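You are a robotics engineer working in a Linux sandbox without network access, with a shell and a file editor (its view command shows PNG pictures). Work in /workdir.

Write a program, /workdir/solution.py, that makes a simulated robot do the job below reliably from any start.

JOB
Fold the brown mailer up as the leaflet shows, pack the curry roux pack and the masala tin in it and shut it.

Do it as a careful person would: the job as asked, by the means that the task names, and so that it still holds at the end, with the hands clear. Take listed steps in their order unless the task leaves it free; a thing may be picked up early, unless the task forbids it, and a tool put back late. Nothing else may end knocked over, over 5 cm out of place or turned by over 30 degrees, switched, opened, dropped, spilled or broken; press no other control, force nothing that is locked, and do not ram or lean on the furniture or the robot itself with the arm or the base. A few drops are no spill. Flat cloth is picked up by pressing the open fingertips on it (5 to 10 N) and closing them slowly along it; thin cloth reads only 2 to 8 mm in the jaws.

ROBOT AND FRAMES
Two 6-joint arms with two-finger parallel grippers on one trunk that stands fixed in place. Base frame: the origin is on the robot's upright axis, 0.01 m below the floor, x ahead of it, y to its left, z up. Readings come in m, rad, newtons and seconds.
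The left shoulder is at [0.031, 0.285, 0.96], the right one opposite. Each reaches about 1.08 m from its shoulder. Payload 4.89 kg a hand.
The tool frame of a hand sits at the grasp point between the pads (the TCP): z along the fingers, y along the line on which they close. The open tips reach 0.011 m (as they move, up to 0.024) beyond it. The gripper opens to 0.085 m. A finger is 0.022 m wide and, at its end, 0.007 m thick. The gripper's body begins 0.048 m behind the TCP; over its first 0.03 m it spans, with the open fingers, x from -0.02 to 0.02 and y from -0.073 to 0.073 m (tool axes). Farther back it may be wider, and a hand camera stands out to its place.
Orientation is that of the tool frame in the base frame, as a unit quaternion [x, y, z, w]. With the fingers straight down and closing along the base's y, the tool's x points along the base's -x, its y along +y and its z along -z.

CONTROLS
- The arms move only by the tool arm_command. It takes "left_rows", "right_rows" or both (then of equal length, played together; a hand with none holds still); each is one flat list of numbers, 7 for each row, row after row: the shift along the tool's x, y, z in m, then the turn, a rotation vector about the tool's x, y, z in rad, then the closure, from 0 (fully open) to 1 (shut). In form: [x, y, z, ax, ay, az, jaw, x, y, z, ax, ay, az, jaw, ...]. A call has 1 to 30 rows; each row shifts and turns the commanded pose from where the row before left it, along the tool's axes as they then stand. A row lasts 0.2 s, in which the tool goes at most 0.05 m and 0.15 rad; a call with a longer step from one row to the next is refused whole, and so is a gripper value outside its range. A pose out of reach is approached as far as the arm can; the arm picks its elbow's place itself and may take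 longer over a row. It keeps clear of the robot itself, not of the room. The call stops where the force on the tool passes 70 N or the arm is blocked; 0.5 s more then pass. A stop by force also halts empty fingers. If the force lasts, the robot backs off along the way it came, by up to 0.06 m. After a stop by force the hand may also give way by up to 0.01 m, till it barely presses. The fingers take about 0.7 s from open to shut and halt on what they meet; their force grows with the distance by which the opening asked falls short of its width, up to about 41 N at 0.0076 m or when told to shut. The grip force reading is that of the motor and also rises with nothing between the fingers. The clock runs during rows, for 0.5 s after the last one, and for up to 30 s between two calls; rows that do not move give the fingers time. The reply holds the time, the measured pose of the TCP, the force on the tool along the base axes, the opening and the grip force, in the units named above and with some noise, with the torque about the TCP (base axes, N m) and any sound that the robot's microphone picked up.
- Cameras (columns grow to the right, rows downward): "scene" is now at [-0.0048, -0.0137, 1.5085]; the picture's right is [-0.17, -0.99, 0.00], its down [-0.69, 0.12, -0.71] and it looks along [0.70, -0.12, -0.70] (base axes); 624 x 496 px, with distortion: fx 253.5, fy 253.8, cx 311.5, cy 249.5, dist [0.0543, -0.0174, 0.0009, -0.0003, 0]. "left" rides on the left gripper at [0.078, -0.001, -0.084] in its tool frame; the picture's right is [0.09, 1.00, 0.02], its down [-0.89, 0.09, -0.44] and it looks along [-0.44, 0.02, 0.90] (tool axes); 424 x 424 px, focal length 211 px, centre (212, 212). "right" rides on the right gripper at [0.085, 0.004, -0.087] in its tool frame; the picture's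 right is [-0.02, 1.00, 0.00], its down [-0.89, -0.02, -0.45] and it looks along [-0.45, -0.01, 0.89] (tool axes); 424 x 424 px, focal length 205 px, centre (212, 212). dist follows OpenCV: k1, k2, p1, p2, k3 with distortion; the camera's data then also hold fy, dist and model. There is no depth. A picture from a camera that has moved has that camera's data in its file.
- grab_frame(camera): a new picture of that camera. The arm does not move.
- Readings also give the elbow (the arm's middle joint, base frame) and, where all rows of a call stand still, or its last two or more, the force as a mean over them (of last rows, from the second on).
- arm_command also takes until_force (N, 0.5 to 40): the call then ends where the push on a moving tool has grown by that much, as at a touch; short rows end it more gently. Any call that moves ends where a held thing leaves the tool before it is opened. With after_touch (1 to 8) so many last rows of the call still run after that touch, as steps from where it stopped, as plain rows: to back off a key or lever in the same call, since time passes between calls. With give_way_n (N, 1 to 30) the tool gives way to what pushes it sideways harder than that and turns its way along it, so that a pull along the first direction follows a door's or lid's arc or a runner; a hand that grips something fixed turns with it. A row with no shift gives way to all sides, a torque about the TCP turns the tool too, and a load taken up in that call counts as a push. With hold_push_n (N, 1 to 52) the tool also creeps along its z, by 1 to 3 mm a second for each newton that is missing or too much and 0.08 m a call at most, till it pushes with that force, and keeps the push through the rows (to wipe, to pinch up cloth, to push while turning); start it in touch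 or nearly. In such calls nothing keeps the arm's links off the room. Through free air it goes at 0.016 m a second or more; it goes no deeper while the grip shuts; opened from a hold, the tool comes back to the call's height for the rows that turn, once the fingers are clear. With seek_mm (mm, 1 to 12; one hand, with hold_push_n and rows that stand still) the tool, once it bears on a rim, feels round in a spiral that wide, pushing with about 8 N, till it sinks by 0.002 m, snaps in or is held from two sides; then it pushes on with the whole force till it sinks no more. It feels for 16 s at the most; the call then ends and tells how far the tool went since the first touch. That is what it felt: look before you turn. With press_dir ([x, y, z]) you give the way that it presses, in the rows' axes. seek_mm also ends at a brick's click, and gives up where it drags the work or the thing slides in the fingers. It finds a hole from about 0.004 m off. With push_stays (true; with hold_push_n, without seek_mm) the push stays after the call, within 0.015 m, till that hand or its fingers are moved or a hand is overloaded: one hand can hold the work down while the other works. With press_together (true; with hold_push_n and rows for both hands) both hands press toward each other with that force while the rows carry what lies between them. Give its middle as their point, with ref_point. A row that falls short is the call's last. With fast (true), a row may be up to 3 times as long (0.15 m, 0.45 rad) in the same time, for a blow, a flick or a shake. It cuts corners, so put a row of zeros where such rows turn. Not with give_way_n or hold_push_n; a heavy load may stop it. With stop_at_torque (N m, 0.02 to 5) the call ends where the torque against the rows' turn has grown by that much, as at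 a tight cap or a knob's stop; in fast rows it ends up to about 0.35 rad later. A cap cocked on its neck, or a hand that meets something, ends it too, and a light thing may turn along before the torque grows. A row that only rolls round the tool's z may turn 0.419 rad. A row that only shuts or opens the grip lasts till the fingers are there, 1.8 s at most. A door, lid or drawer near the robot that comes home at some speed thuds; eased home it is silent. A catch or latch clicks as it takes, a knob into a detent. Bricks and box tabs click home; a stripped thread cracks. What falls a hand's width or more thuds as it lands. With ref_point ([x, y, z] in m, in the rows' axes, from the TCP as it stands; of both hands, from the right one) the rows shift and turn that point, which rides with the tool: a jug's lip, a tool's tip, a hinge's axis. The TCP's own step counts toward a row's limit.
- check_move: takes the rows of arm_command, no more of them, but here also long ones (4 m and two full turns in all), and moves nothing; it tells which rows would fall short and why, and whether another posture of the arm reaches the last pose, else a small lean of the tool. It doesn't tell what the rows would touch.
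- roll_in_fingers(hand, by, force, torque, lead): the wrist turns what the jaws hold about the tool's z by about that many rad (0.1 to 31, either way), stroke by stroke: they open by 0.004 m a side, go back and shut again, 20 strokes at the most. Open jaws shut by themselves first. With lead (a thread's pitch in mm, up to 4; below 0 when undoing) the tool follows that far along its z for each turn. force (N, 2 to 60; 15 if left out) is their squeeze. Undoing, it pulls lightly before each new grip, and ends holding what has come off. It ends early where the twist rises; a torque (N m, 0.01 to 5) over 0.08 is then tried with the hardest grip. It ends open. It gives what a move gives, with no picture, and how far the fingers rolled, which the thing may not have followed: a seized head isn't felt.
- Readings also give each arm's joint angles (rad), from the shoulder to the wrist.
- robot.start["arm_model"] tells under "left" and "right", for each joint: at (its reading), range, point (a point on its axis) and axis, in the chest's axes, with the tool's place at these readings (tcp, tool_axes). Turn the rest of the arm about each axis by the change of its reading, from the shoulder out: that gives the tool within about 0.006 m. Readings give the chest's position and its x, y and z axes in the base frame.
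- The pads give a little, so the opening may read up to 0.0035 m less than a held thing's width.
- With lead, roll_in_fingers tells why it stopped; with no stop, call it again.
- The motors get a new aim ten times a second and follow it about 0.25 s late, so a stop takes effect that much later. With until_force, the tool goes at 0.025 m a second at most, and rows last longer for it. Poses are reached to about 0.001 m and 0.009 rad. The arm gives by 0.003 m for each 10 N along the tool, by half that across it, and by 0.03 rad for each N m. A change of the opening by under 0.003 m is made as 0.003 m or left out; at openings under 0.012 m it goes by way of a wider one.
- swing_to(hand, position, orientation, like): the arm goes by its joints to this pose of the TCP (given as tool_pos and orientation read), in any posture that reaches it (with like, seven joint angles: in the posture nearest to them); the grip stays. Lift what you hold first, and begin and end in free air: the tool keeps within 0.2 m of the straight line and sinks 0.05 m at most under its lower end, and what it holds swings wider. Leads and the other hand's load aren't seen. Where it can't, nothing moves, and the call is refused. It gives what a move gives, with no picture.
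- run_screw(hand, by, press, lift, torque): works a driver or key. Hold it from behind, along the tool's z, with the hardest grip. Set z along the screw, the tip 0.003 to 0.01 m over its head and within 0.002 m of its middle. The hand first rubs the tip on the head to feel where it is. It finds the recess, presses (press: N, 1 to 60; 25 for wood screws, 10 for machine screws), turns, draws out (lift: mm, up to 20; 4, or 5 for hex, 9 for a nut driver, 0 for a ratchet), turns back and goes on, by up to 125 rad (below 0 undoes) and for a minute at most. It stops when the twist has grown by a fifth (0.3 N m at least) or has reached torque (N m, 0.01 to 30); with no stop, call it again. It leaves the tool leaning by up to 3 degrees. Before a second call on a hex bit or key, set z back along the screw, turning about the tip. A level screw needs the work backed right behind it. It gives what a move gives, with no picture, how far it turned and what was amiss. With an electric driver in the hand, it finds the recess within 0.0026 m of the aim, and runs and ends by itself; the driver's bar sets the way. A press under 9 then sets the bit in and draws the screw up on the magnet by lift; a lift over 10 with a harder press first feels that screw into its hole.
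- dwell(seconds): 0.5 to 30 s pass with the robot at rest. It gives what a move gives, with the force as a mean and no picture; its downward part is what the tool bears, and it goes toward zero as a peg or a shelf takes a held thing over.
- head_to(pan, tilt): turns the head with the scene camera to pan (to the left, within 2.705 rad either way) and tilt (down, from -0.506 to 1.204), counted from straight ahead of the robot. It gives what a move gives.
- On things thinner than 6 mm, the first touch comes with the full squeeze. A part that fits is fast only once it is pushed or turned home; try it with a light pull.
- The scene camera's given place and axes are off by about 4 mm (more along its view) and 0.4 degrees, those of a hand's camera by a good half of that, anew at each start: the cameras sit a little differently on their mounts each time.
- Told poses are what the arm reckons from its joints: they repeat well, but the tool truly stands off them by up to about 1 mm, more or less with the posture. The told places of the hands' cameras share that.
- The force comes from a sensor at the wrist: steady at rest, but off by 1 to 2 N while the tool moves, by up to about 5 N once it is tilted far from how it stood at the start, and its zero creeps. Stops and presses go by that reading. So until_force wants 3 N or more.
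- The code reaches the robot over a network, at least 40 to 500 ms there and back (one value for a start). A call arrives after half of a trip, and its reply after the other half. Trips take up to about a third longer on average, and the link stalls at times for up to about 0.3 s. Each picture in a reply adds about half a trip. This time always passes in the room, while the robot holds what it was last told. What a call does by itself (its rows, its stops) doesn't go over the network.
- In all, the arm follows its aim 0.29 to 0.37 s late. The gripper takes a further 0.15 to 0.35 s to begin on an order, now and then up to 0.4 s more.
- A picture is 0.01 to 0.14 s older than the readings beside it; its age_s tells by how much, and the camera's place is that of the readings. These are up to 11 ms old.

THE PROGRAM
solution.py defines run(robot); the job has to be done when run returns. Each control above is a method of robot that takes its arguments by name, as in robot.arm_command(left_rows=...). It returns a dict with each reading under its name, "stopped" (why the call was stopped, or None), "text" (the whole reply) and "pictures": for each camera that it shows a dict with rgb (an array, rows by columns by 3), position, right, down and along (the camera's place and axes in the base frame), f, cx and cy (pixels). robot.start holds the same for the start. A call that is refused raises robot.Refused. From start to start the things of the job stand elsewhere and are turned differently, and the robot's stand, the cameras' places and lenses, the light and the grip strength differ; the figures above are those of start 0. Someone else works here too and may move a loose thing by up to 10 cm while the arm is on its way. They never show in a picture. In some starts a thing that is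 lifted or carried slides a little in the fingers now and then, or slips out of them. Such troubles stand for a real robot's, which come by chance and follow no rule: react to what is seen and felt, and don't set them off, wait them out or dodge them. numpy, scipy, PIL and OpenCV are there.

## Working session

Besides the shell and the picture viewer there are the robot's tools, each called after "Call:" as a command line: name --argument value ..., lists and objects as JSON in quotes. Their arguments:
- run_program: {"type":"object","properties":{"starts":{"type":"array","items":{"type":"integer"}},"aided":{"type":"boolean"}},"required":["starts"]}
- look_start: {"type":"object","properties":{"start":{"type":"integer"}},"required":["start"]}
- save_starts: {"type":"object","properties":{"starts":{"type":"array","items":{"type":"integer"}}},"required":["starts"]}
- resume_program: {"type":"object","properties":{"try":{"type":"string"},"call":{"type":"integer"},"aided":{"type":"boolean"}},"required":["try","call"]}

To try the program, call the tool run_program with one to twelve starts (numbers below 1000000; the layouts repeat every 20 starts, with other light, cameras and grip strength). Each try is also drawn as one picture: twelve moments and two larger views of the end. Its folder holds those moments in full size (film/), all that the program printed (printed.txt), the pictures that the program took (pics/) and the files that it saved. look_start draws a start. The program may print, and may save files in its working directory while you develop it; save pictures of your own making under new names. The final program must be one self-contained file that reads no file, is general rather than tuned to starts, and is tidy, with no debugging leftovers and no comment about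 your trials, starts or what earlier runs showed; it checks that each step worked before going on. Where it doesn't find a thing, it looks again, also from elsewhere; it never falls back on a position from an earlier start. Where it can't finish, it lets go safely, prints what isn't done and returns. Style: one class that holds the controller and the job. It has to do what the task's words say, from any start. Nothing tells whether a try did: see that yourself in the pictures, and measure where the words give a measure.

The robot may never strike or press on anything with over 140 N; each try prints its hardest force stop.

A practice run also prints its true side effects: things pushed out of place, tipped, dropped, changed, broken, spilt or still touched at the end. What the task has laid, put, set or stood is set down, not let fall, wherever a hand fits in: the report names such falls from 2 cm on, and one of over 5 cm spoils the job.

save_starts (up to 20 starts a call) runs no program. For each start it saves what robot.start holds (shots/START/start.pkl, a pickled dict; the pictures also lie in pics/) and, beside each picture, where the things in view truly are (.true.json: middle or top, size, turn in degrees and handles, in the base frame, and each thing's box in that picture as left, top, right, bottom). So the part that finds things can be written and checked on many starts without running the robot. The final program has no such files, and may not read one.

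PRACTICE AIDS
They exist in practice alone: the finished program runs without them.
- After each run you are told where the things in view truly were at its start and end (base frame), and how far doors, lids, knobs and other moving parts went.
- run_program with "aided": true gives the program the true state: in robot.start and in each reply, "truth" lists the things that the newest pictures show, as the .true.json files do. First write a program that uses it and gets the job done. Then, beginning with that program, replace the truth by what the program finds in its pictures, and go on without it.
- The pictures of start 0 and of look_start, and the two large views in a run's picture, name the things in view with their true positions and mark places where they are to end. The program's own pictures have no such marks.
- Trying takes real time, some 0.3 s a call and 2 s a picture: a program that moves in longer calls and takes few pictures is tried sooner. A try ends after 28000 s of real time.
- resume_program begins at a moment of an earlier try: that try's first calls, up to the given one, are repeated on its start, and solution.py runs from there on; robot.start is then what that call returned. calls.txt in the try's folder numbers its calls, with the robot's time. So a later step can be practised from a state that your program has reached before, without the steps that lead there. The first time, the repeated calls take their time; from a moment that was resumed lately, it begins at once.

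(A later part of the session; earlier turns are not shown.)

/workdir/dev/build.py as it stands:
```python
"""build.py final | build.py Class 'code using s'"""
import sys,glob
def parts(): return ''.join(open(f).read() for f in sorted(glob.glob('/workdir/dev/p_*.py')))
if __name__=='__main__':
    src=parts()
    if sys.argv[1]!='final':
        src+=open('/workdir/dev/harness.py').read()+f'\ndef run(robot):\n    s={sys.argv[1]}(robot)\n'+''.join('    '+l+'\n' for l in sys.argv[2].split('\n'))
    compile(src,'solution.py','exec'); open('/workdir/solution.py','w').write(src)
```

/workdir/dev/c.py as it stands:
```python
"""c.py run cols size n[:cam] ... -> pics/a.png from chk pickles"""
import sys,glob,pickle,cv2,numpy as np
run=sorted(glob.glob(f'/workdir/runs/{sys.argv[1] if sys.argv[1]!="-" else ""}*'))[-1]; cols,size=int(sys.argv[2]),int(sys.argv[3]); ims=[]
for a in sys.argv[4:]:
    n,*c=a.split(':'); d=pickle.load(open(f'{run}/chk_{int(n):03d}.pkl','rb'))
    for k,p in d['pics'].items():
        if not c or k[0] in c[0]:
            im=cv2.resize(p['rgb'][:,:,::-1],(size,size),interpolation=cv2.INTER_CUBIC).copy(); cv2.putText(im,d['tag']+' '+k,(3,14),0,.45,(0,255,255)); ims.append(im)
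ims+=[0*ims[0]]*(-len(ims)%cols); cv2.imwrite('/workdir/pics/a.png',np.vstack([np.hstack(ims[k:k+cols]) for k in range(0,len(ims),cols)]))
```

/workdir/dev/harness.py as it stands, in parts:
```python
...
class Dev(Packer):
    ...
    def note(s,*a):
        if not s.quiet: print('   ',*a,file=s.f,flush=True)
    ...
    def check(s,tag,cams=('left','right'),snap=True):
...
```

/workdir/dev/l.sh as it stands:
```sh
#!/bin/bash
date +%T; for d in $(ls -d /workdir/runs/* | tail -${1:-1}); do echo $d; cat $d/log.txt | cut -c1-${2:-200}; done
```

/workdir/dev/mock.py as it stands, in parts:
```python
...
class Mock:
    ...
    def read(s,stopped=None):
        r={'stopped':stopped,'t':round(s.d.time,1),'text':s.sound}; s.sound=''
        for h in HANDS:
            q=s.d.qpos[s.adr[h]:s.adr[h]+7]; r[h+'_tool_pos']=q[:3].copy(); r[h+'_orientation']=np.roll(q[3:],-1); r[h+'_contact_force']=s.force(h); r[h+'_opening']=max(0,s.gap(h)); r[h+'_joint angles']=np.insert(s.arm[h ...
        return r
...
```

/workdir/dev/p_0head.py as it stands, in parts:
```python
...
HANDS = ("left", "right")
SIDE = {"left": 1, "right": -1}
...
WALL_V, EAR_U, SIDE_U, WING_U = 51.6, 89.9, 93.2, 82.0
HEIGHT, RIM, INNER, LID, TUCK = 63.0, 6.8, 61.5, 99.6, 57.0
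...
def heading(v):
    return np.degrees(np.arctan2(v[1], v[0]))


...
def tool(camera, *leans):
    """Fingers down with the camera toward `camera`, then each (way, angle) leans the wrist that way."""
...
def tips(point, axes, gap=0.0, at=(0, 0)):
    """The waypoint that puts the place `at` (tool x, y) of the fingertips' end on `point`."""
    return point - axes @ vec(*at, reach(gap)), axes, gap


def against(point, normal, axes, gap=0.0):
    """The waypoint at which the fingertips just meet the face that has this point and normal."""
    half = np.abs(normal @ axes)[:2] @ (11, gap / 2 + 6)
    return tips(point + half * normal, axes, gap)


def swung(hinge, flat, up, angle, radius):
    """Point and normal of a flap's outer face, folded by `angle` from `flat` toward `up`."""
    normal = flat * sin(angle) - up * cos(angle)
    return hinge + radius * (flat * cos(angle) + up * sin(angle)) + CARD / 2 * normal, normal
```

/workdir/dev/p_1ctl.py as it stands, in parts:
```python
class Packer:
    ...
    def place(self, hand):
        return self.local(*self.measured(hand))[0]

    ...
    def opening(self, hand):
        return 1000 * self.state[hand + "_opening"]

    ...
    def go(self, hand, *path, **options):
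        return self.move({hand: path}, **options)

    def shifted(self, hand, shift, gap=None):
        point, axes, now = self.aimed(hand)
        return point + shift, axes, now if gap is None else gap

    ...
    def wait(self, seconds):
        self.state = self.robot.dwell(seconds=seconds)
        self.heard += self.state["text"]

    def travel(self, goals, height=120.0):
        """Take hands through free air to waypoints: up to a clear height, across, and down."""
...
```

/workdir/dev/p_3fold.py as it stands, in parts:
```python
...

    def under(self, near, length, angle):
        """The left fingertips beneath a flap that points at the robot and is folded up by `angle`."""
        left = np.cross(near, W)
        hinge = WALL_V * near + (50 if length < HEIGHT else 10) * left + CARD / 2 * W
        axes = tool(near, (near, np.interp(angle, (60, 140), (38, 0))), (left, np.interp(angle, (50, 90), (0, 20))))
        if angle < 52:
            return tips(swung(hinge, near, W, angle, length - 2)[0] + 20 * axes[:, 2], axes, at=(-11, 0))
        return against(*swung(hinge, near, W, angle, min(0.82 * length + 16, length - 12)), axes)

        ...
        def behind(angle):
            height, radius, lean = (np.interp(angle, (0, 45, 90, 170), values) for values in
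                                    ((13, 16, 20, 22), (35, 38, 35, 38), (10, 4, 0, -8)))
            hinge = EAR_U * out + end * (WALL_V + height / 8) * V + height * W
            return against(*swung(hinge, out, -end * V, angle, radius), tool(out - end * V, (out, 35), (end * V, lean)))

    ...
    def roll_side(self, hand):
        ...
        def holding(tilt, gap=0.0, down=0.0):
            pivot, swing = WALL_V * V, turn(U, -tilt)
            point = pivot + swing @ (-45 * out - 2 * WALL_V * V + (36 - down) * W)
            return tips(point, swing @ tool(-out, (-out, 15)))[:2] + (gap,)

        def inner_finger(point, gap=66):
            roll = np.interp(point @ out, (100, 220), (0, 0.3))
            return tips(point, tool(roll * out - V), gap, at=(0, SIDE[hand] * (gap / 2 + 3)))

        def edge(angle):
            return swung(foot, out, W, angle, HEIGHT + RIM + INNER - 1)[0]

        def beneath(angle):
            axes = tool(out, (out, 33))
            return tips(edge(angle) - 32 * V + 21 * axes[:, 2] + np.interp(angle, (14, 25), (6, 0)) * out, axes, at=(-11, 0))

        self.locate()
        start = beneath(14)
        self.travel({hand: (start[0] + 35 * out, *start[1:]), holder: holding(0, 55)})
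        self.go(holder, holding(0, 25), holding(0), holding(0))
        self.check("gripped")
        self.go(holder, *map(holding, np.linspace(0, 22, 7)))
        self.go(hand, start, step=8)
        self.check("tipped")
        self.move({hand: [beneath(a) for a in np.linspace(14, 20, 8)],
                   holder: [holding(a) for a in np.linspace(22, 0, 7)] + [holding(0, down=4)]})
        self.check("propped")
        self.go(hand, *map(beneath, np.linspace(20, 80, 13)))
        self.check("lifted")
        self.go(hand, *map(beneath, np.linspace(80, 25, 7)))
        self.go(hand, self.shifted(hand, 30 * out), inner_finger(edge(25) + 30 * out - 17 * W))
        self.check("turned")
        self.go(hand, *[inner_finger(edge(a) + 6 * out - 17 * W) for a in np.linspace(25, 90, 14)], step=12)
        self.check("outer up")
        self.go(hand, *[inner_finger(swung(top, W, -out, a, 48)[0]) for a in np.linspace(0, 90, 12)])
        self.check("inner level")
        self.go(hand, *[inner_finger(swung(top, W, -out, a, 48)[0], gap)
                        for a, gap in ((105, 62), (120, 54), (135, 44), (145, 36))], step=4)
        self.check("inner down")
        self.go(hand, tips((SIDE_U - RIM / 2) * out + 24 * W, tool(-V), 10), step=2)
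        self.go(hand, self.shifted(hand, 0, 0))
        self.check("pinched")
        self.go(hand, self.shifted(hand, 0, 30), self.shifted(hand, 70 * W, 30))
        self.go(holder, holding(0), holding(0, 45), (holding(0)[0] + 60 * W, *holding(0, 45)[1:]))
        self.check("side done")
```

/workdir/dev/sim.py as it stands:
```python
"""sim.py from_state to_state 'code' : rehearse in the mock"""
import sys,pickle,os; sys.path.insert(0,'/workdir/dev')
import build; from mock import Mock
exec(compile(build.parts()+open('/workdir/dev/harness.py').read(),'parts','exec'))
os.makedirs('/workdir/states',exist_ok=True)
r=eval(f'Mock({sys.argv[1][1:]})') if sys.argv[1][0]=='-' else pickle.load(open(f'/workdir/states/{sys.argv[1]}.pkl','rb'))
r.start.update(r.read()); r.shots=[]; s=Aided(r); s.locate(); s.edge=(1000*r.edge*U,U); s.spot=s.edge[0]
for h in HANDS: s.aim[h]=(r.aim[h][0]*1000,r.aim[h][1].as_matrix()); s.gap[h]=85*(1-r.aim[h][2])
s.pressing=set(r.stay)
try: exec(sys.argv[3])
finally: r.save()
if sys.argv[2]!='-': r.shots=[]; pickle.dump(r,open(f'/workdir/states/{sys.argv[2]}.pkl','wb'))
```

View /workdir/pics/a.png

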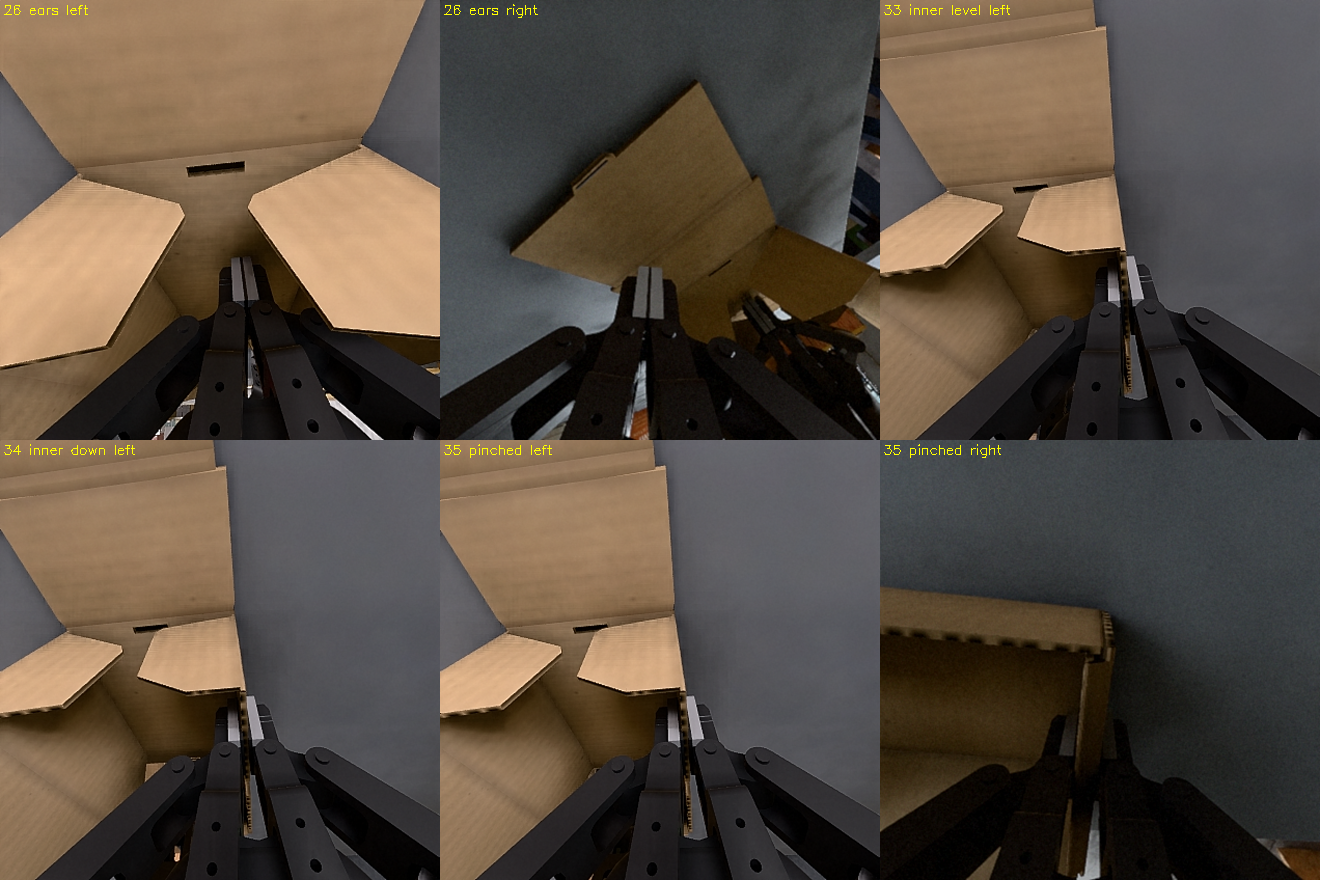

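```bash
cd /workdir
python3 - <<'E'
h=open('dev/harness.py').read()
h+='''    def resume(s,z=735.,**gaps):
        s.origin=z*W; s.locate(); s.flat=False; s.edge=(s.origin-125*U,U); s.spot=s.edge[0]+90*U; s.note('frame',s.origin,heading(s.axes[:,0]))
        for h in HANDS: s.gap[h]=gaps.get(h,0. if s.opening(h)<10 else s.gap[h])
'''
open('dev/harness.py','w').write(h)
E
python3 dev/build.py Aided 's.resume(); h="right"
s.check("0",(h,))
for k in range(3):
    s.go(h,s.shifted(h,0,15)); s.go(h,s.shifted(h,12*W)); s.check("up",(h,)); s.go(h,s.shifted(h,0,0)); s.check("shut",(h,))
    for j in range(2):
        s.go(h,s.shifted(h,-6*W),step=1.5); s.check("down",(h,))
s.go(h,s.shifted(h,0,40)); s.check("open",(h,))'
```

```text
(no output)
```

Call:
resume_program --try "017_start6" --call 199 --aided true

```text
start 6: the program ran to its end; ended at 444 s after 32 calls; force stops 0; side effects: order box front is still touched; order box left inner is still touched; picture: runs/018_start6/film.png
truly, at the start (base frame, m): brown mailer middle [0.781, -0.068, 0.736], turned 97.0 degrees; curry roux pack middle [1.017, 0.334, 0.744], turned -8.0 degrees; brown mailer inside top [0.777, -0.069, 0.738], turned 97.0 degrees; masala tin middle [0.876, -0.341, 0.744], turned 128.0 degrees; brown mailer left lid wing middle [0.63, -0.191, 0.736], turned to 0.0 degrees (shut 90.0, open 0.0); brown mailer left back ear middle [0.713, -0.189, 0.736], turned to 0.0 degrees (shut 90.0, open 0.0); brown mailer left wall top middle [0.799, -0.227, 0.736], turned to -0.0 degrees (shut 90.0, open 0.0); brown mailer left inner wall middle [0.803, -0.261, 0.736], turned to -0.0 degrees (shut 90.0, open 0.0); brown mailer left outer wall middle [0.795, -0.192, 0.736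], turned to -0.0 degrees (shut 90.0, open 0.0); brown mailer lid middle [0.618, -0.087, 0.736], turned to -0.0 degrees (shut 90.0, open 0.0); brown mailer back wall middle [0.698, -0.078, 0.736], turned to -0.0 degrees (shut 90.0, open 0.0); brown mailer tuck flap middle [0.541, -0.096, 0.736], turned to -0.0 degrees (shut 90.0, open 0.0); brown mailer left front ear middle [0.875, -0.171, 0.736], turned to -0.0 degrees (shut 90.0, open 0.0); brown mailer front wall middle [0.863, -0.059, 0.736], turned to 0.0 degrees (shut 90.0, open 0.0); brown mailer right lid wing middle [0.606, 0.018, 0.736], turned to 0.0 degrees (shut 90.0, open 0.0); brown mailer right back ear middle [0.687, 0.034, 0.736], turned to 0.0 degrees (shut 90.0, open 0.0)
truly, at the end (base frame, m): brown mailer middle [0.758, 0.0, 0.736], turned 90.0 degrees; curry roux pack middle [1.017, 0.334, 0.744], turned -8.0 degrees; brown mailer inside top [0.754, 0.0, 0.738], turned 90.0 degrees; masala tin middle [0.876, -0.341, 0.744], turned 128.0 degrees; brown mailer left wall top middle [0.758, -0.093, 0.802], turned to 51.3 degrees (shut 90.0, open 0.0); brown mailer left inner wall middle [0.758, -0.074, 0.778], turned to 98.3 degrees (shut 90.0, open 0.0); brown mailer left outer wall middle [0.758, -0.094, 0.768], turned to 88.0 degrees (shut 90.0, open 0.0); brown mailer left front ear middle [0.787, -0.09, 0.766], turned to 90.0 degrees (shut 90.0, open 0.0); brown mailer left back ear middle [0.715, -0.09, 0.773], turned to 88.5 degrees (shut 90.0, open 0.0); brown mailer right front ear middle [0.786, 0.088, 0.766], turned to 95.2 degrees (shut 90.0, open 0.0); brown mailer front wall middle [0.809, 0.0, 0.768], turned to 90.2 degrees (shut 90.0, open 0.0); brown mailer right back ear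 middle [0.715, 0.088, 0.773], turned to 94.7 degrees (shut 90.0, open 0.0); brown mailer left lid wing middle [0.661, -0.105, 0.84], turned to -0.5 degrees (shut 90.0, open 0.0); brown mailer right outer wall middle [0.758, 0.125, 0.736], turned to 0.0 degrees (shut 90.0, open 0.0); brown mailer back wall middle [0.694, 0.0, 0.765], turned to 66.2 degrees (shut 90.0, open 0.0); brown mailer right wall top middle [0.757, 0.16, 0.736], turned to 0.1 degrees (shut 90.0, open 0.0)
truly, parts that move: brown mailer left lid wing turns from 90 (shut) to 0 (open) degrees: 0 at the start, -0.5 to 0.1 on the way, -0.5 at the end; brown mailer left back ear turns from 90 (shut) to 0 (open) degrees: 0 at the start, -3.1 to 159.3 on the way, 88.5 at the end; brown mailer left wall top turns from 90 (shut) to 0 (open) degrees: -0 at the start, -0 to 68.8 on the way, 51.3 at the end; brown mailer left inner wall turns from 90 (shut) to 0 (open) degrees: -0 at the start, -0 to 122.9 on the way, 98.3 at the end; brown mailer left outer wall turns from 90 (shut) to 0 (open) degrees: -0 at the start, -0.1 to 90.5 on the way, 88 at the end; brown mailer lid turns from 90 (shut) to 0 (open) degrees: -0 at the start, -0 to 12.9 on the way, 0.5 at the end; brown mailer back wall turns from 90 (shut) to 0 (open) degrees: -0 at the start, -0 to 136.8 on the way, 66.2 at the end; brown mailer tuck flap turns from 90 (shut) to 0 (open) degrees: -0 at the start, -0 to 4.1 on the way, 1.5 at the end
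```

```bash
cd /workdir && dev/l.sh | grep -v astray
```

```text
13:11:01
/workdir/runs/018_start6
    frame [757.1   0.2 735. ] 90.00938919398405
[413.2] 1 0: F=90 B=68 lfe=90 rfe=95 lbe=90 rbe=95 LO=90 LT=59 LI=121 | [-0.2  0.1  1. ] yaw 0 tilt 0 Fl [-0.2  1.   9.6] Fr [-1.8 -0.7  2.1] gaps 3.2 9.4
[416.3] 2 up: LT=51 LI=118 | [-0.2  0.1  1. ] yaw 0 tilt 0 Fl [-0.7  1.2  9.7] Fr [ 2.2  0.6 -0.6] gaps 3.2 15.5
[418.1] 3 shut: LT=56 LI=123 | [-0.2  0.1  1. ] yaw 0 tilt 0 Fl [-0.7  1.1  9.8] Fr [-2.1  2.6  0.4] gaps 3.2 9.4
[420.1] 4 down: LT=58 | [-0.2 -0.9  1. ] yaw 0 tilt 0 Fl [-0.8  0.2  9.3] Fr [-3.1  2.7  9.9] gaps 3.2 9.4
[422.1] 5 down: LI=121 | [-0.2 -0.9  1. ] yaw 0 tilt 0 Fl [-1.1 -0.5  8.6] Fr [-4.8  6.5 21.9] gaps 3.2 9.4
[426.1] 6 up: LT=53 LI=118 | [-0.2 -0.9  1. ] yaw 0 tilt 0 Fl [-0.6  1.2  9.6] Fr [ 1.8 -0.6  0.5] gaps 3.2 15.1
[427.7] 7 shut: LT=57 LI=122 | [-0.2 -0.9  1. ] yaw 0 tilt 0 Fl [-0.4  1.1  9.6] Fr [-1.7  2.9  0.2] gaps 3.2 9.4
[429.7] 8 down: B=67 | [-0.2 -0.9  1. ] yaw 0 tilt 0 Fl [-0.8 -0.2  8.9] Fr [-5.1  7.3 12. ] gaps 3.2 9.4
[431.7] 9 down: LT=58 LI=121 | [-0.2 -0.9  1. ] yaw 0 tilt 0 Fl [-0.6 -1.2  8.3] Fr [-6.6 10.6 24.1] gaps 3.2 9.4
[435.0] 10 up: LT=54 LI=118 | [-0.2 -0.9  1. ] yaw 0 tilt 0 Fl [-0.1  0.8  9.6] Fr [1.8 0.3 1.9] gaps 3.2 15.1
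[436.6] 11 shut: LT=58 LI=122 | [-0.2 -0.9  1. ] yaw 0 tilt 0 Fl [-0.3  1.3 10.2] Fr [-0.8  0.   0.9] gaps 3.2 9.4
[438.6] 12 down:  | [-0.2 -0.9  1. ] yaw 0 tilt 0 Fl [-0.5 -0.2  9. ] Fr [-2.8  6.9 12.6] gaps 3.2 9.4
[440.6] 13 down: LT=59 LI=121 | [-0.2 -0.9  1. ] yaw 0 tilt 0 Fl [-0.6 -0.8  8.7] Fr [-3.8  6.7 23.5] gaps 3.2 9.4
[443.2] 14 open: lbe=88 LO=88 LT=51 LI=98 | [-0.2 -0.9  1. ] yaw 0 tilt 0 Fl [-0.2  0.9  9.7] Fr [-0.5  0.   1.1] gaps 3.2 40.0
```

```bash
cd /workdir && python3 - <<'E'
src=open('dev/p_3fold.py').read()
src=src.replace('''    def under(self, near, length, angle):
        """The left fingertips beneath a flap that points at the robot and is folded up by `angle`."""
        left = np.cross(near, W)
''','''    def under(self, near, length, angle, hand="left"):
        """The fingertips beneath a flap that points at the robot and is folded up by `angle`."""
        left = SIDE[hand] * np.cross(near, W)
''')
src=src.replace('''        start = beneath(14)
        self.travel({hand: (start[0] + 35 * out, *start[1:]), holder: holding(0, 55)})
        self.go(holder, holding(0, 25), holding(0), holding(0))
        self.check("gripped")
''','''        def behind(angle, across=40):
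            return against(*swung(across * out + WALL_V * V, V, W, angle, 150), tool(out, (out, 25), (V, 25)))

        self.travel({hand: behind(55, 185), holder: holding(0, 55)})
        self.go(holder, holding(0, 25), holding(0), holding(0))
        self.go(hand, *map(behind, (55, 65, 75, 85, 92, 98, 98)), step=15)
        self.check("squared")
        self.go(hand, behind(80), behind(65), behind(65, 185), step=20)
        start = beneath(14)
        self.travel({hand: (start[0] + 35 * out, *start[1:])})
        self.check("gripped")
''')
for t in ('tipped','propped','lifted','turned'): src=src.replace(f'        self.check("{t}")\n','')
open('dev/p_3fold.py','w').write(src)
E
python3 dev/sim.py b - 's.roll_side("left")' | cut -c1-250
python3 dev/build.py Aided 's.resume(); s.move({h:[s.shifted(h,0,40)]*3+[s.shifted(h,90*W,40)] for h in HANDS}); s.roll_side("left")'
```

```text
[168.8] squared: F=90 B=92 lfe=98 rfe=98 lbe=89 rbe=90 lid=10 tuck=2 | [ 7.5 -0.2  2.2] yaw 0 tilt 0 Fl [0.1 0.2 0. ] Fr [-0.2 -0.3 -0.3] gaps 0.0 2.6
        r+pad|Fwall:41 r-pad|Fwall:42 {'arms': 241}
[174.1] gripped: B=79 lid=9 | [ 7.5 -0.1  2.1] yaw 0 tilt 0 Fl [0. 0. 0.] Fr [ 0.1 -0.2  0. ] gaps 0.0 2.6
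        r+pad|Fwall:43 r-pad|Fwall:43 {'arms': 246}
[188.9] outer up: RO=85 RT=9 RI=8 | [ 6.1 -0.1  1.6] yaw 0 tilt 0 Fl [ 0.8 -0.7  1. ] Fr [-1.3 -0.3  8.4] gaps 66.0 2.6
        l+coupler|rinner:6 l+pad|rinner:4 l-pad|rinner:7 r+pad|Fwall:77 r-pad|Fwall:71 {'arms': 236}
[191.6] inner level: rbe=92 RO=90 RT=73 RI=17 | [ 5.7 -0.   1.5] yaw 0 tilt 0 Fl [ 1.6 -0.7  2.7] Fr [-2.2 -0.7  7.9] gaps 66.0 2.6
        l+pad|rinner:3 r+pad|Fwall:61 r-pad|Fwall:61 router|rFear:6 rwall top|rBear:20 {'arms': 169}
[194.0] inner down: B=80 rbe=94 RT=79 RI=67 | [ 6.  -0.3  1.5] yaw 0 tilt 0 Fl [0.8 1.2 1.7] Fr [-1.9 -0.5  7.7] gaps 36.3 2.7
        l+pad|rinner:3 l-pad|router:3 r+pad|Fwall:40 r-pad|Fwall:41 rinner|rBear:2 router|rFear:2 rwall top|rBear:40 {'arms': 166}
[195.5] pinched: rfe=90 rbe=90 RT=71 RI=109 | [ 3.3 -0.2  1.6] yaw 0 tilt 0 Fl [4.  0.8 9.9] Fr [-8.2 -3.1 10.1] gaps 8.9 2.6
        l+pad|rinner:39 l-pad|router:49 r+pad|Fwall:56 r-pad|Fwall:61 rinner|rBear:8 rinner|rFear:0 router|rFear:3 rwall top|rBear:18 {'arms': 172}
[197.7] side done: F=81 rfe=98 RO=51 RT=41 RI=57 | [6.6 1.  1.6] yaw 0 tilt 0 Fl [0. 0. 0.] Fr [0. 0. 0.] gaps 30.0 45.0
        l+pad|rinner:1 r+pad|Fwall:41 r-pad|Fwall:41 rinner|rBear:1 router|rBear:1 {'arms': 177}
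```

Call:
resume_program --try "017_start6" --call 199 --aided true

```text
start 6: the program ran to its end; ended at 473 s after 38 calls; force stops 0; side effects: none; picture: runs/019_start6/film.png
truly, at the start (base frame, m): brown mailer middle [0.781, -0.068, 0.736], turned 97.0 degrees; curry roux pack middle [1.017, 0.334, 0.744], turned -8.0 degrees; brown mailer inside top [0.777, -0.069, 0.738], turned 97.0 degrees; masala tin middle [0.876, -0.341, 0.744], turned 128.0 degrees; brown mailer left lid wing middle [0.63, -0.191, 0.736], turned to 0.0 degrees (shut 90.0, open 0.0); brown mailer left back ear middle [0.713, -0.189, 0.736], turned to 0.0 degrees (shut 90.0, open 0.0); brown mailer left wall top middle [0.799, -0.227, 0.736], turned to -0.0 degrees (shut 90.0, open 0.0); brown mailer left inner wall middle [0.803, -0.261, 0.736], turned to -0.0 degrees (shut 90.0, open 0.0); brown mailer left outer wall middle [0.795, -0.192, 0.736], turned to -0.0 degrees (shut 90.0, open 0.0); brown mailer lid middle [0.618, -0.087, 0.736], turned to -0.0 degrees (shut 90.0, open 0.0); brown mailer back wall middle [0.698, -0.078, 0.736], turned to -0.0 degrees (shut 90.0, open 0.0); brown mailer tuck flap middle [0.541, -0.096, 0.736], turned to -0.0 degrees (shut 90.0, open 0.0); brown mailer left front ear middle [0.875, -0.171, 0.736], turned to -0.0 degrees (shut 90.0, open 0.0); brown mailer front wall middle [0.863, -0.059, 0.736], turned to 0.0 degrees (shut 90.0, open 0.0); brown mailer right lid wing middle [0.606, 0.018, 0.736], turned to 0.0 degrees (shut 90.0, open 0.0); brown mailer right back ear middle [0.687, 0.034, 0.736], turned to 0.0 degrees (shut 90.0, open 0.0)
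truly, at the end (base frame, m): brown mailer middle [0.76, 0.012, 0.736], turned 89.0 degrees; curry roux pack middle [1.017, 0.334, 0.744], turned -8.0 degrees; brown mailer inside top [0.756, 0.012, 0.738], turned 89.0 degrees; brown mailer right inner wall middle [0.761, 0.118, 0.806], turned to 69.1 degrees (shut 90.0, open 0.0); brown mailer right wall top middle [0.762, 0.145, 0.789], turned to 33.9 degrees (shut 90.0, open 0.0); brown mailer right lid wing middle [0.678, 0.119, 0.845], turned to -1.4 degrees (shut 90.0, open 0.0); brown mailer right back ear middle [0.723, 0.104, 0.772], turned to 87.3 degrees (shut 90.0, open 0.0); brown mailer right front ear middle [0.796, 0.102, 0.77], turned to 90.0 degrees (shut 90.0, open 0.0); brown mailer left inner wall middle [0.758, -0.094, 0.805], turned to 66.2 degrees (shut 90.0, open 0.0); brown mailer left front ear middle [0.793, -0.079, 0.77], turned to 88.0 degrees (shut 90.0, open 0.0); brown mailer right outer wall middle [0.761, 0.125, 0.761], turned to 51.3 degrees (shut 90.0, open 0.0); brown mailer front wall middle [0.817, 0.011, 0.767], turned to 79.6 degrees (shut 90.0, open 0.0); brown mailer left wall top middle [0.758, -0.121, 0.788], turned to 37.2 degrees (shut 90.0, open 0.0); brown mailer lid middle [0.677, 0.014, 0.845], turned to 0.7 degrees (shut 90.0, open 0.0); brown mailer left outer wall middle [0.758, -0.101, 0.761], turned to 50.5 degrees (shut 90.0, open 0.0); brown mailer left back ear middle [0.72, -0.078, 0.772], turned to 87.9 degrees (shut 90.0, open 0.0)
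truly, parts that move: brown mailer left lid wing turns from 90 (shut) to 0 (open) degrees: 0 at the start, -0.9 to 0 on the way, -0.9 at the end; brown mailer left back ear turns from 90 (shut) to 0 (open) degrees: 0 at the start, 0 to 90 on the way, 87.9 at the end; brown mailer left wall top turns from 90 (shut) to 0 (open) degrees: -0 at the start, -0 to 59.2 on the way, 37.2 at the end; brown mailer left inner wall turns from 90 (shut) to 0 (open) degrees: -0 at the start, -0 to 120.6 on the way, 66.2 at the end; brown mailer left outer wall turns from 90 (shut) to 0 (open) degrees: -0 at the start, -0 to 90.4 on the way, 50.5 at the end; brown mailer lid turns from 90 (shut) to 0 (open) degrees: -0 at the start, -0 to 5 on the way, 0.7 at the end; brown mailer back wall turns from 90 (shut) to 0 (open) degrees: -0 at the start, -0 to 91.7 on the way, 73.6 at the end; brown mailer tuck flap turns from 90 (shut) to 0 (open) degrees: -0 at the start, -0 to 1.3 on the way, 1.3 at the end
```

```bash
cd /workdir && dev/l.sh | grep -v astray
```

```text
13:14:21
/workdir/runs/019_start6
    frame [757.1   0.2 735. ] 90.00938919398405
[429.9] 1 squared: F=93 B=92 lfe=88 rfe=95 lbe=88 rbe=94 LO=50 LT=37 LI=66 RT=1 lid=5 rw=-1 tuck=1 | [ 0.2 -0.4  4. ] yaw 0 tilt 3 Fl [-0.6  2.3  1.7] Fr [-1.   0.2  2. ] gaps 0.0 3.2
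[436.7] 2 gripped: F=90 B=78 RI=1 lid=1 | [ 0.2 -0.4  2. ] yaw 0 tilt 0 Fl [-0.9  0.7  0.8] Fr [-0.3  0.2  1.2] gaps 0.0 2.9
[456.0] 3 outer up: B=73 RO=88 RT=5 RI=5 | [ 0.2 -0.4  1. ] yaw 1 tilt 0 Fl [ 0.4 -0.5  0.7] Fr [-1.7  1.1  7.9] gaps 65.9 2.9
[459.6] 4 inner level: rbe=97 RO=90 RT=64 RI=29 | [ 0.2 -0.4  1. ] yaw 1 tilt 0 Fl [ 0.6 -0.1  2.3] Fr [-1.9  1.   7.9] gaps 66.2 2.9
[463.1] 5 inner down: RO=89 RT=60 RI=90 | [ 0.2 -0.4  1. ] yaw 0 tilt 0 Fl [-1.6 -0.5  2.8] Fr [-1.4  0.6  7.8] gaps 36.0 2.9
[467.3] 6 pinched: rfe=90 RO=90 RT=55 RI=123 | [ 1.2 -0.4  1. ] yaw 0 tilt 0 Fl [ 3.7 -0.3  2.7] Fr [-1.   1.5  7.6] gaps 10.1 2.9
[472.3] 7 side done: F=80 rbe=87 RO=51 RT=34 RI=69 | [ 0.2 -0.4  1. ] yaw 0 tilt 0 Fl [-0.4 -0.4  0.3] Fr [-0.   1.4  1. ] gaps 29.9 44.6
```

```bash
cd /workdir && cat > /tmp/e.py <<'E'
h,o="right","left"; out=-U
s.go(h,s.shifted(h,0,16)); s.go(h,tips((SIDE_U-RIM/2)*out-22*V+20*W,tool(-V),16)); s.go(h,s.shifted(h,0,12))
s.go(o,s.shifted(o,0,40),s.shifted(o,0,40),s.shifted(o,70*W,40))
A=tool(-V-.3*out,(-out,50))
on=lambda z,u=SIDE_U-RIM: against(u*out+22*V+z*W,W,A)
s.travel({o:on(80,60)},height=100); s.go(o,on(78)); s.check("over",(o,))
for z in (68,65,62,58,54): s.go(o,on(z),step=2); s.check(f"z {z}",(h,)); s.note(s.place(o)-on(z)[0])
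s.go(h,s.shifted(h,0,0)); s.check("shut",(h,))
s.go(o,on(80)); s.go(h,s.shifted(h,0,40)); s.check("open")
E
python3 - <<'E'
src=open('/workdir/dev/p_3fold.py').read()
src=src.replace('''        self.check("pinched")
''','''        self.check("pinched")
        if getattr(self, "STOP", 0): return
''')
open('/workdir/dev/p_3fold.py','w').write(src)
E
python3 dev/sim.py b p 's.STOP=1; s.quiet=True; s.roll_side("right")'; python3 dev/sim.py p - "$(cat /tmp/e.py)" | cut -c1-300
```

```text
[201.9] over: F=83 B=80 lfe=89 rfe=98 lbe=90 rbe=90 LO=89 LT=73 LI=104 lid=8 tuck=2 | [-8.8  0.4  1.6] yaw 1 tilt 0 Fl [24.7  0.6  4. ] Fr [-24.6  -0.8  -3.8] gaps 0.0 12.3
        l+pad|Fwall:49 l-pad|Fwall:46 linner|lBear:3 linner|lFear:2 lpalm|lid:0 lwall top|lBear:6 r+pad|louter:2 r-coupler|l+pad:5 r-pad|linner:2 rpalm|l+follower:24 {'arms': 116}
[203.3] z 68:  | [-9.7  0.5  1.6] yaw 1 tilt 0 Fl [25.9  1.6 19.7] Fr [-26.7  -1.7 -15.4] gaps 0.0 12.3
        linner|lBear:3 linner|lFear:1 lpalm|lid:1 lwall top|lBear:6 r+pad|louter:2 r-pad|linner:2 rpalm|l+follower:24 {'arms': 115}
    [8.5 0.6 6.4]
[204.0] z 65:  | [-9.8  0.7  1.6] yaw 1 tilt 0 Fl [26.4  1.5 22.8] Fr [-26.7  -2.3 -20.8] gaps 0.0 12.3
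        linner|lBear:3 linner|lFear:1 lpalm|lid:1 lwall top|lBear:6 r+pad|louter:2 r-pad|linner:2 rpalm|l+follower:24 {'arms': 115}
    [8.7 0.7 7.7]
[204.6] z 62:  | [-9.6  1.1  1.6] yaw 1 tilt 0 Fl [26.5  2.3 23.7] Fr [-26.   -2.5 -22.2] gaps 0.0 12.2
        linner|lBear:3 linner|lFear:1 lpalm|lid:1 lwall top|lBear:6 r+pad|louter:1 r-pad|linner:2 rpalm|l+follower:24 {'arms': 115}
    [8.7 0.9 7.9]
[205.5] z 58:  | [-9.5  1.3  1.8] yaw 2 tilt 0 Fl [26.1  3.1 23.7] Fr [-25.5  -3.1 -22.3] gaps 0.0 12.2
        linner|lBear:3 linner|lFear:1 lpalm|lid:1 lwall top|lBear:7 r+pad|louter:1 r-pad|linner:2 rpalm|l+follower:24 {'arms': 115}
    [8.6 1.2 7.8]
[206.3] z 54: lid=9 | [-8.4  0.9  3. ] yaw 2 tilt 2 Fl [21.8  4.8 17.2] Fr [-21.7  -4.6 -17.3] gaps 0.0 12.3
        linner|lBear:3 linner|lFear:1 lwall top|lBear:7 r+pad|louter:2 r-pad|linner:2 rpalm|l+coupler:30 {'arms': 115}
    [7.1 1.7 5.6]
    t 206.7 TEXT ['click']
[206.7] shut: LT=77 lid=6 | [-6.4 -1.5  4.5] yaw 0 tilt 2 Fl [21.7  4.5 16. ] Fr [-21.   -4.5 -16.4] gaps 0.0 8.9
        linner|lBear:18 linner|lFear:2 louter|lFear:1 lpalm|lid:1 lwall top|lBear:21 r+pad|louter:35 r-pad|linner:37 rpalm|l+coupler:21 {'arms': 115, 'left CLICK': 1}
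[207.8] open: F=82 LI=103 lid=9 | [-5.5  2.1  2. ] yaw 2 tilt 0 Fl [ 18.3   3.3 -19.5] Fr [-18.2  -3.4  19.6] gaps 0.0 40.2
        linner|lBear:10 linner|lFear:9 louter|lFear:2 lpalm|lid:2 lwall top|lBear:13 r+pad|louter:44 r-pad|linner:43 rpalm|l+coupler:25 {'arms': 116}
```

View /workdir/pics/m.png

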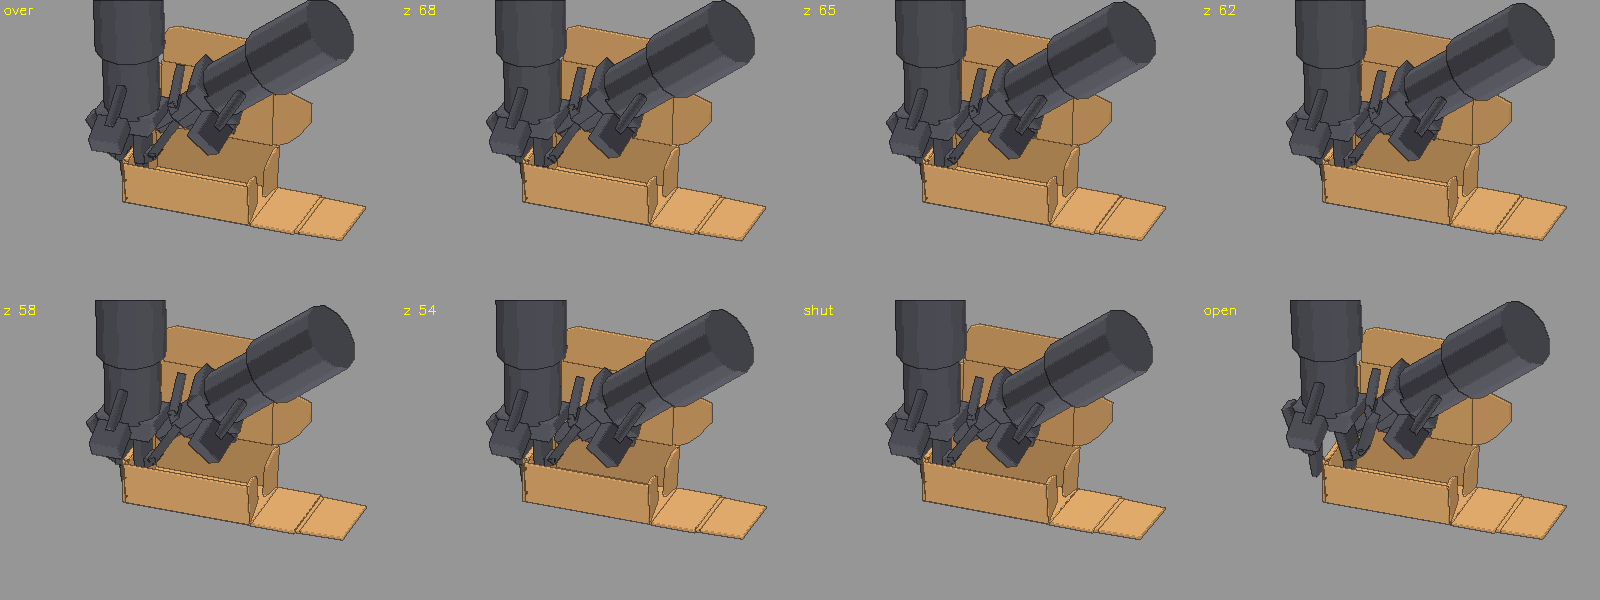

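```bash
cd /workdir && python3 - <<'E'
src=open('/workdir/dev/p_3fold.py').read()
src=src.replace('''        self.go(hand, *[inner_finger(swung(top, W, -out, a, 48)[0]) for a in np.linspace(0, 90, 12)])
        self.check("inner level")
''','''        self.go(hand, *[inner_finger(swung(foot + HEIGHT * W, W, -out, a, radius)[0] + 2 * out) for a, radius in
                        ((15, 40), (28, 25), (35, 15), (50, 13), (70, 12), (90, 12))], step=3)
        self.check("rim", (hand,))
        self.go(hand, self.shifted(hand, -8 * W), step=2)
        self.wait(10)
        self.check("rim set", (hand,))
        self.go(hand, self.shifted(hand, 5 * W - 12 * out), inner_finger(swung(top, W, -out, 92, 48)[0]), step=4)
        self.check("inner level", (hand,))
''')
open('/workdir/dev/p_3fold.py','w').write(src)
E
python3 dev/sim.py b - 's.roll_side("left")' | cut -c1-250 | tail -12
python3 dev/build.py Aided 's.resume(); s.move({h:[s.shifted(h,0,40)]*3+[s.shifted(h,90*W,40)] for h in HANDS}); s.roll_side("left")'
```

```text
[193.8] rim: RO=87 RT=81 RI=12 | [ 6.5 -0.2  1.6] yaw 0 tilt 0 Fl [ 0.1 -1.3  4.4] Fr [-0.5  0.3  8.1] gaps 66.2 2.6
        l+pad|rinner:8 r+pad|Fwall:51 r-pad|Fwall:50 router|rBear:1 router|rFear:3 {'arms': 208}
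[195.5] rim set: rbe=92 RO=88 RI=31 | [ 7.1 -0.7  1.5] yaw 0 tilt 0 Fl [-1.  -5.6 13.5] Fr [-2.3  0.8  2.3] gaps 66.6 2.5
        l+pad|rinner:19 r+pad|Fwall:91 r-pad|Fwall:93 rinner|rBear:24 rwall top|rBear:10 {'arms': 207}
[198.2] inner level: rbe=91 RT=73 RI=22 | [ 6.5 -0.2  1.6] yaw 0 tilt 0 Fl [ 0.4 -0.8  1. ] Fr [-0.2 -0.5  7.2] gaps 66.0 2.6
        l+pad|rinner:11 r+pad|Fwall:58 r-pad|Fwall:58 rinner|rBear:14 router|rFear:6 rwall top|rBear:3 {'arms': 169}
[200.6] inner down: rbe=95 RO=90 RT=79 RI=66 | [ 6.6 -0.3  1.5] yaw 0 tilt 0 Fl [ 1.2 -1.   5.4] Fr [0.1 1.2 6.9] gaps 36.4 2.6
        l+pad|rinner:3 l-pad|router:2 r+pad|Fwall:54 r-pad|Fwall:53 rinner|rBear:14 router|rFear:1 rwall top|rBear:14 {'arms': 166}
[202.1] pinched: B=80 rfe=90 rbe=90 RT=74 RI=107 | [ 3.2 -0.2  1.6] yaw 0 tilt 0 Fl [16.4  1.7 10.7] Fr [-12.9  -4.8   1.4] gaps 9.0 2.6
        l+pad|rinner:33 l-pad|router:45 r+pad|Fwall:56 r-pad|Fwall:57 rinner|rBear:6 router|rFear:2 rwall top|rBear:26 {'arms': 172}
[204.2] side done: F=81 B=79 rfe=98 RO=53 RT=49 RI=56 | [6.6 0.8 1.7] yaw 0 tilt 0 Fl [0. 0. 0.] Fr [0. 0. 0.] gaps 30.0 45.0
        l+pad|rinner:1 r+pad|Fwall:41 r-pad|Fwall:41 rinner|rBear:1 router|rBear:1 {'arms': 177}
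```

Call:
resume_program --try "017_start6" --call 199 --aided true

```text
start 6: the program ran to its end; ended at 490 s after 42 calls; force stops 0; side effects: none; picture: runs/020_start6/film.png
truly, at the start (base frame, m): brown mailer middle [0.781, -0.068, 0.736], turned 97.0 degrees; curry roux pack middle [1.017, 0.334, 0.744], turned -8.0 degrees; brown mailer inside top [0.777, -0.069, 0.738], turned 97.0 degrees; masala tin middle [0.876, -0.341, 0.744], turned 128.0 degrees; brown mailer left lid wing middle [0.63, -0.191, 0.736], turned to 0.0 degrees (shut 90.0, open 0.0); brown mailer left back ear middle [0.713, -0.189, 0.736], turned to 0.0 degrees (shut 90.0, open 0.0); brown mailer left wall top middle [0.799, -0.227, 0.736], turned to -0.0 degrees (shut 90.0, open 0.0); brown mailer left inner wall middle [0.803, -0.261, 0.736], turned to -0.0 degrees (shut 90.0, open 0.0); brown mailer left outer wall middle [0.795, -0.192, 0.736], turned to -0.0 degrees (shut 90.0, open 0.0); brown mailer lid middle [0.618, -0.087, 0.736], turned to -0.0 degrees (shut 90.0, open 0.0); brown mailer back wall middle [0.698, -0.078, 0.736], turned to -0.0 degrees (shut 90.0, open 0.0); brown mailer tuck flap middle [0.541, -0.096, 0.736], turned to -0.0 degrees (shut 90.0, open 0.0); brown mailer left front ear middle [0.875, -0.171, 0.736], turned to -0.0 degrees (shut 90.0, open 0.0); brown mailer front wall middle [0.863, -0.059, 0.736], turned to 0.0 degrees (shut 90.0, open 0.0); brown mailer right lid wing middle [0.606, 0.018, 0.736], turned to 0.0 degrees (shut 90.0, open 0.0); brown mailer right back ear middle [0.687, 0.034, 0.736], turned to 0.0 degrees (shut 90.0, open 0.0)
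truly, at the end (base frame, m): brown mailer middle [0.766, 0.011, 0.736], turned 89.0 degrees; curry roux pack middle [1.017, 0.334, 0.744], turned -8.0 degrees; brown mailer inside top [0.762, 0.011, 0.738], turned 89.0 degrees; brown mailer right inner wall middle [0.769, 0.116, 0.807], turned to 64.7 degrees (shut 90.0, open 0.0); brown mailer right wall top middle [0.769, 0.143, 0.789], turned to 35.4 degrees (shut 90.0, open 0.0); brown mailer right lid wing middle [0.686, 0.118, 0.845], turned to -1.3 degrees (shut 90.0, open 0.0); brown mailer right back ear middle [0.73, 0.103, 0.771], turned to 87.3 degrees (shut 90.0, open 0.0); brown mailer right front ear middle [0.803, 0.1, 0.77], turned to 89.5 degrees (shut 90.0, open 0.0); brown mailer left inner wall middle [0.764, -0.096, 0.806], turned to 65.4 degrees (shut 90.0, open 0.0); brown mailer right outer wall middle [0.769, 0.123, 0.761], turned to 51.9 degrees (shut 90.0, open 0.0); brown mailer left front ear middle [0.799, -0.081, 0.77], turned to 88.0 degrees (shut 90.0, open 0.0); brown mailer front wall middle [0.823, 0.009, 0.767], turned to 79.6 degrees (shut 90.0, open 0.0); brown mailer left wall top middle [0.763, -0.123, 0.788], turned to 37.3 degrees (shut 90.0, open 0.0); brown mailer lid middle [0.684, 0.013, 0.845], turned to 0.7 degrees (shut 90.0, open 0.0); brown mailer left outer wall middle [0.763, -0.103, 0.761], turned to 50.4 degrees (shut 90.0, open 0.0); brown mailer left back ear middle [0.726, -0.079, 0.771], turned to 87.9 degrees (shut 90.0, open 0.0)
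truly, parts that move: brown mailer left lid wing turns from 90 (shut) to 0 (open) degrees: 0 at the start, -0.8 to 0 on the way, -0.8 at the end; brown mailer left back ear turns from 90 (shut) to 0 (open) degrees: 0 at the start, 0 to 90 on the way, 87.9 at the end; brown mailer left wall top turns from 90 (shut) to 0 (open) degrees: -0 at the start, -0 to 59.2 on the way, 37.3 at the end; brown mailer left inner wall turns from 90 (shut) to 0 (open) degrees: -0 at the start, -0 to 120.6 on the way, 65.4 at the end; brown mailer left outer wall turns from 90 (shut) to 0 (open) degrees: -0 at the start, -0 to 90.4 on the way, 50.4 at the end; brown mailer lid turns from 90 (shut) to 0 (open) degrees: -0 at the start, -0 to 5 on the way, 0.7 at the end; brown mailer back wall turns from 90 (shut) to 0 (open) degrees: -0 at the start, -0 to 91.7 on the way, 74 at the end; brown mailer tuck flap turns from 90 (shut) to 0 (open) degrees: -0 at the start, -0 to 1.3 on the way, 1.3 at the end
```

```bash
cd /workdir && dev/l.sh | grep -v astray
```

```text
13:18:58
/workdir/runs/020_start6
    frame [757.1   0.2 735. ] 90.00938919398405
[429.5] 1 squared: F=93 B=92 lfe=88 rfe=95 lbe=88 rbe=94 LO=50 LT=37 LI=66 RT=1 lid=5 rw=-1 tuck=1 | [ 0.8 -0.3  4. ] yaw -1 tilt 3 Fl [-0.1  2.5  1.3] Fr [-1.1 -0.1  1.2] gaps 0.0 3.2
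[436.3] 2 gripped: F=90 B=78 RI=1 lid=1 | [ 0.8 -0.3  1. ] yaw 0 tilt 0 Fl [-0.6  0.6  0.9] Fr [-0.3  0.7  1.7] gaps 0.0 2.9
[455.7] 3 outer up: B=74 RO=88 RT=5 RI=4 | [ 0.8 -0.3  1. ] yaw 0 tilt 0 Fl [ 0.5 -0.3  0.1] Fr [-1.2  0.8  6.7] gaps 65.9 2.9
[461.5] 4 rim: RO=90 RT=48 RI=10 | [ 0.8 -0.3  1. ] yaw 0 tilt 0 Fl [ 0.2 -0.2  6.9] Fr [-1.5  0.8  6.7] gaps 68.0 2.9
[474.1] 5 rim set: RI=5 | [ 0.8 -0.3  1. ] yaw 0 tilt 0 Fl [ 0.7 -0.3  5.5] Fr [-1.6  1.1  6.8] gaps 68.8 2.9
[477.6] 6 inner level: rfe=99 rbe=99 RT=68 RI=10 | [0.8 0.7 1. ] yaw 0 tilt 0 Fl [ 1.8 -0.4  2.2] Fr [-1.9  1.   6.6] gaps 68.4 2.9
[480.8] 7 inner down: rfe=93 RO=89 RT=58 RI=101 | [0.8 0.7 1. ] yaw 0 tilt 0 Fl [-3.5  0.7 10.8] Fr [-0.4  1.   5.9] gaps 40.3 2.9
[484.3] 8 pinched: rfe=90 RT=54 RI=117 | [1.8 0.7 1. ] yaw 0 tilt 0 Fl [3.5 1.3 8.2] Fr [1.  1.6 6.9] gaps 15.1 3.2
[489.3] 9 side done: F=80 rbe=87 RO=52 RT=35 RI=65 | [1.8 0.7 1. ] yaw 0 tilt 0 Fl [ 0.2 -0.3 -0.2] Fr [-0.3  1.2  1.3] gaps 29.9 44.6
```

```bash
cd /workdir && python3 dev/c.py 020 3 420 3:l 4:l 5:l 6:l 7:l 8:l
```

```text
(no output)
```

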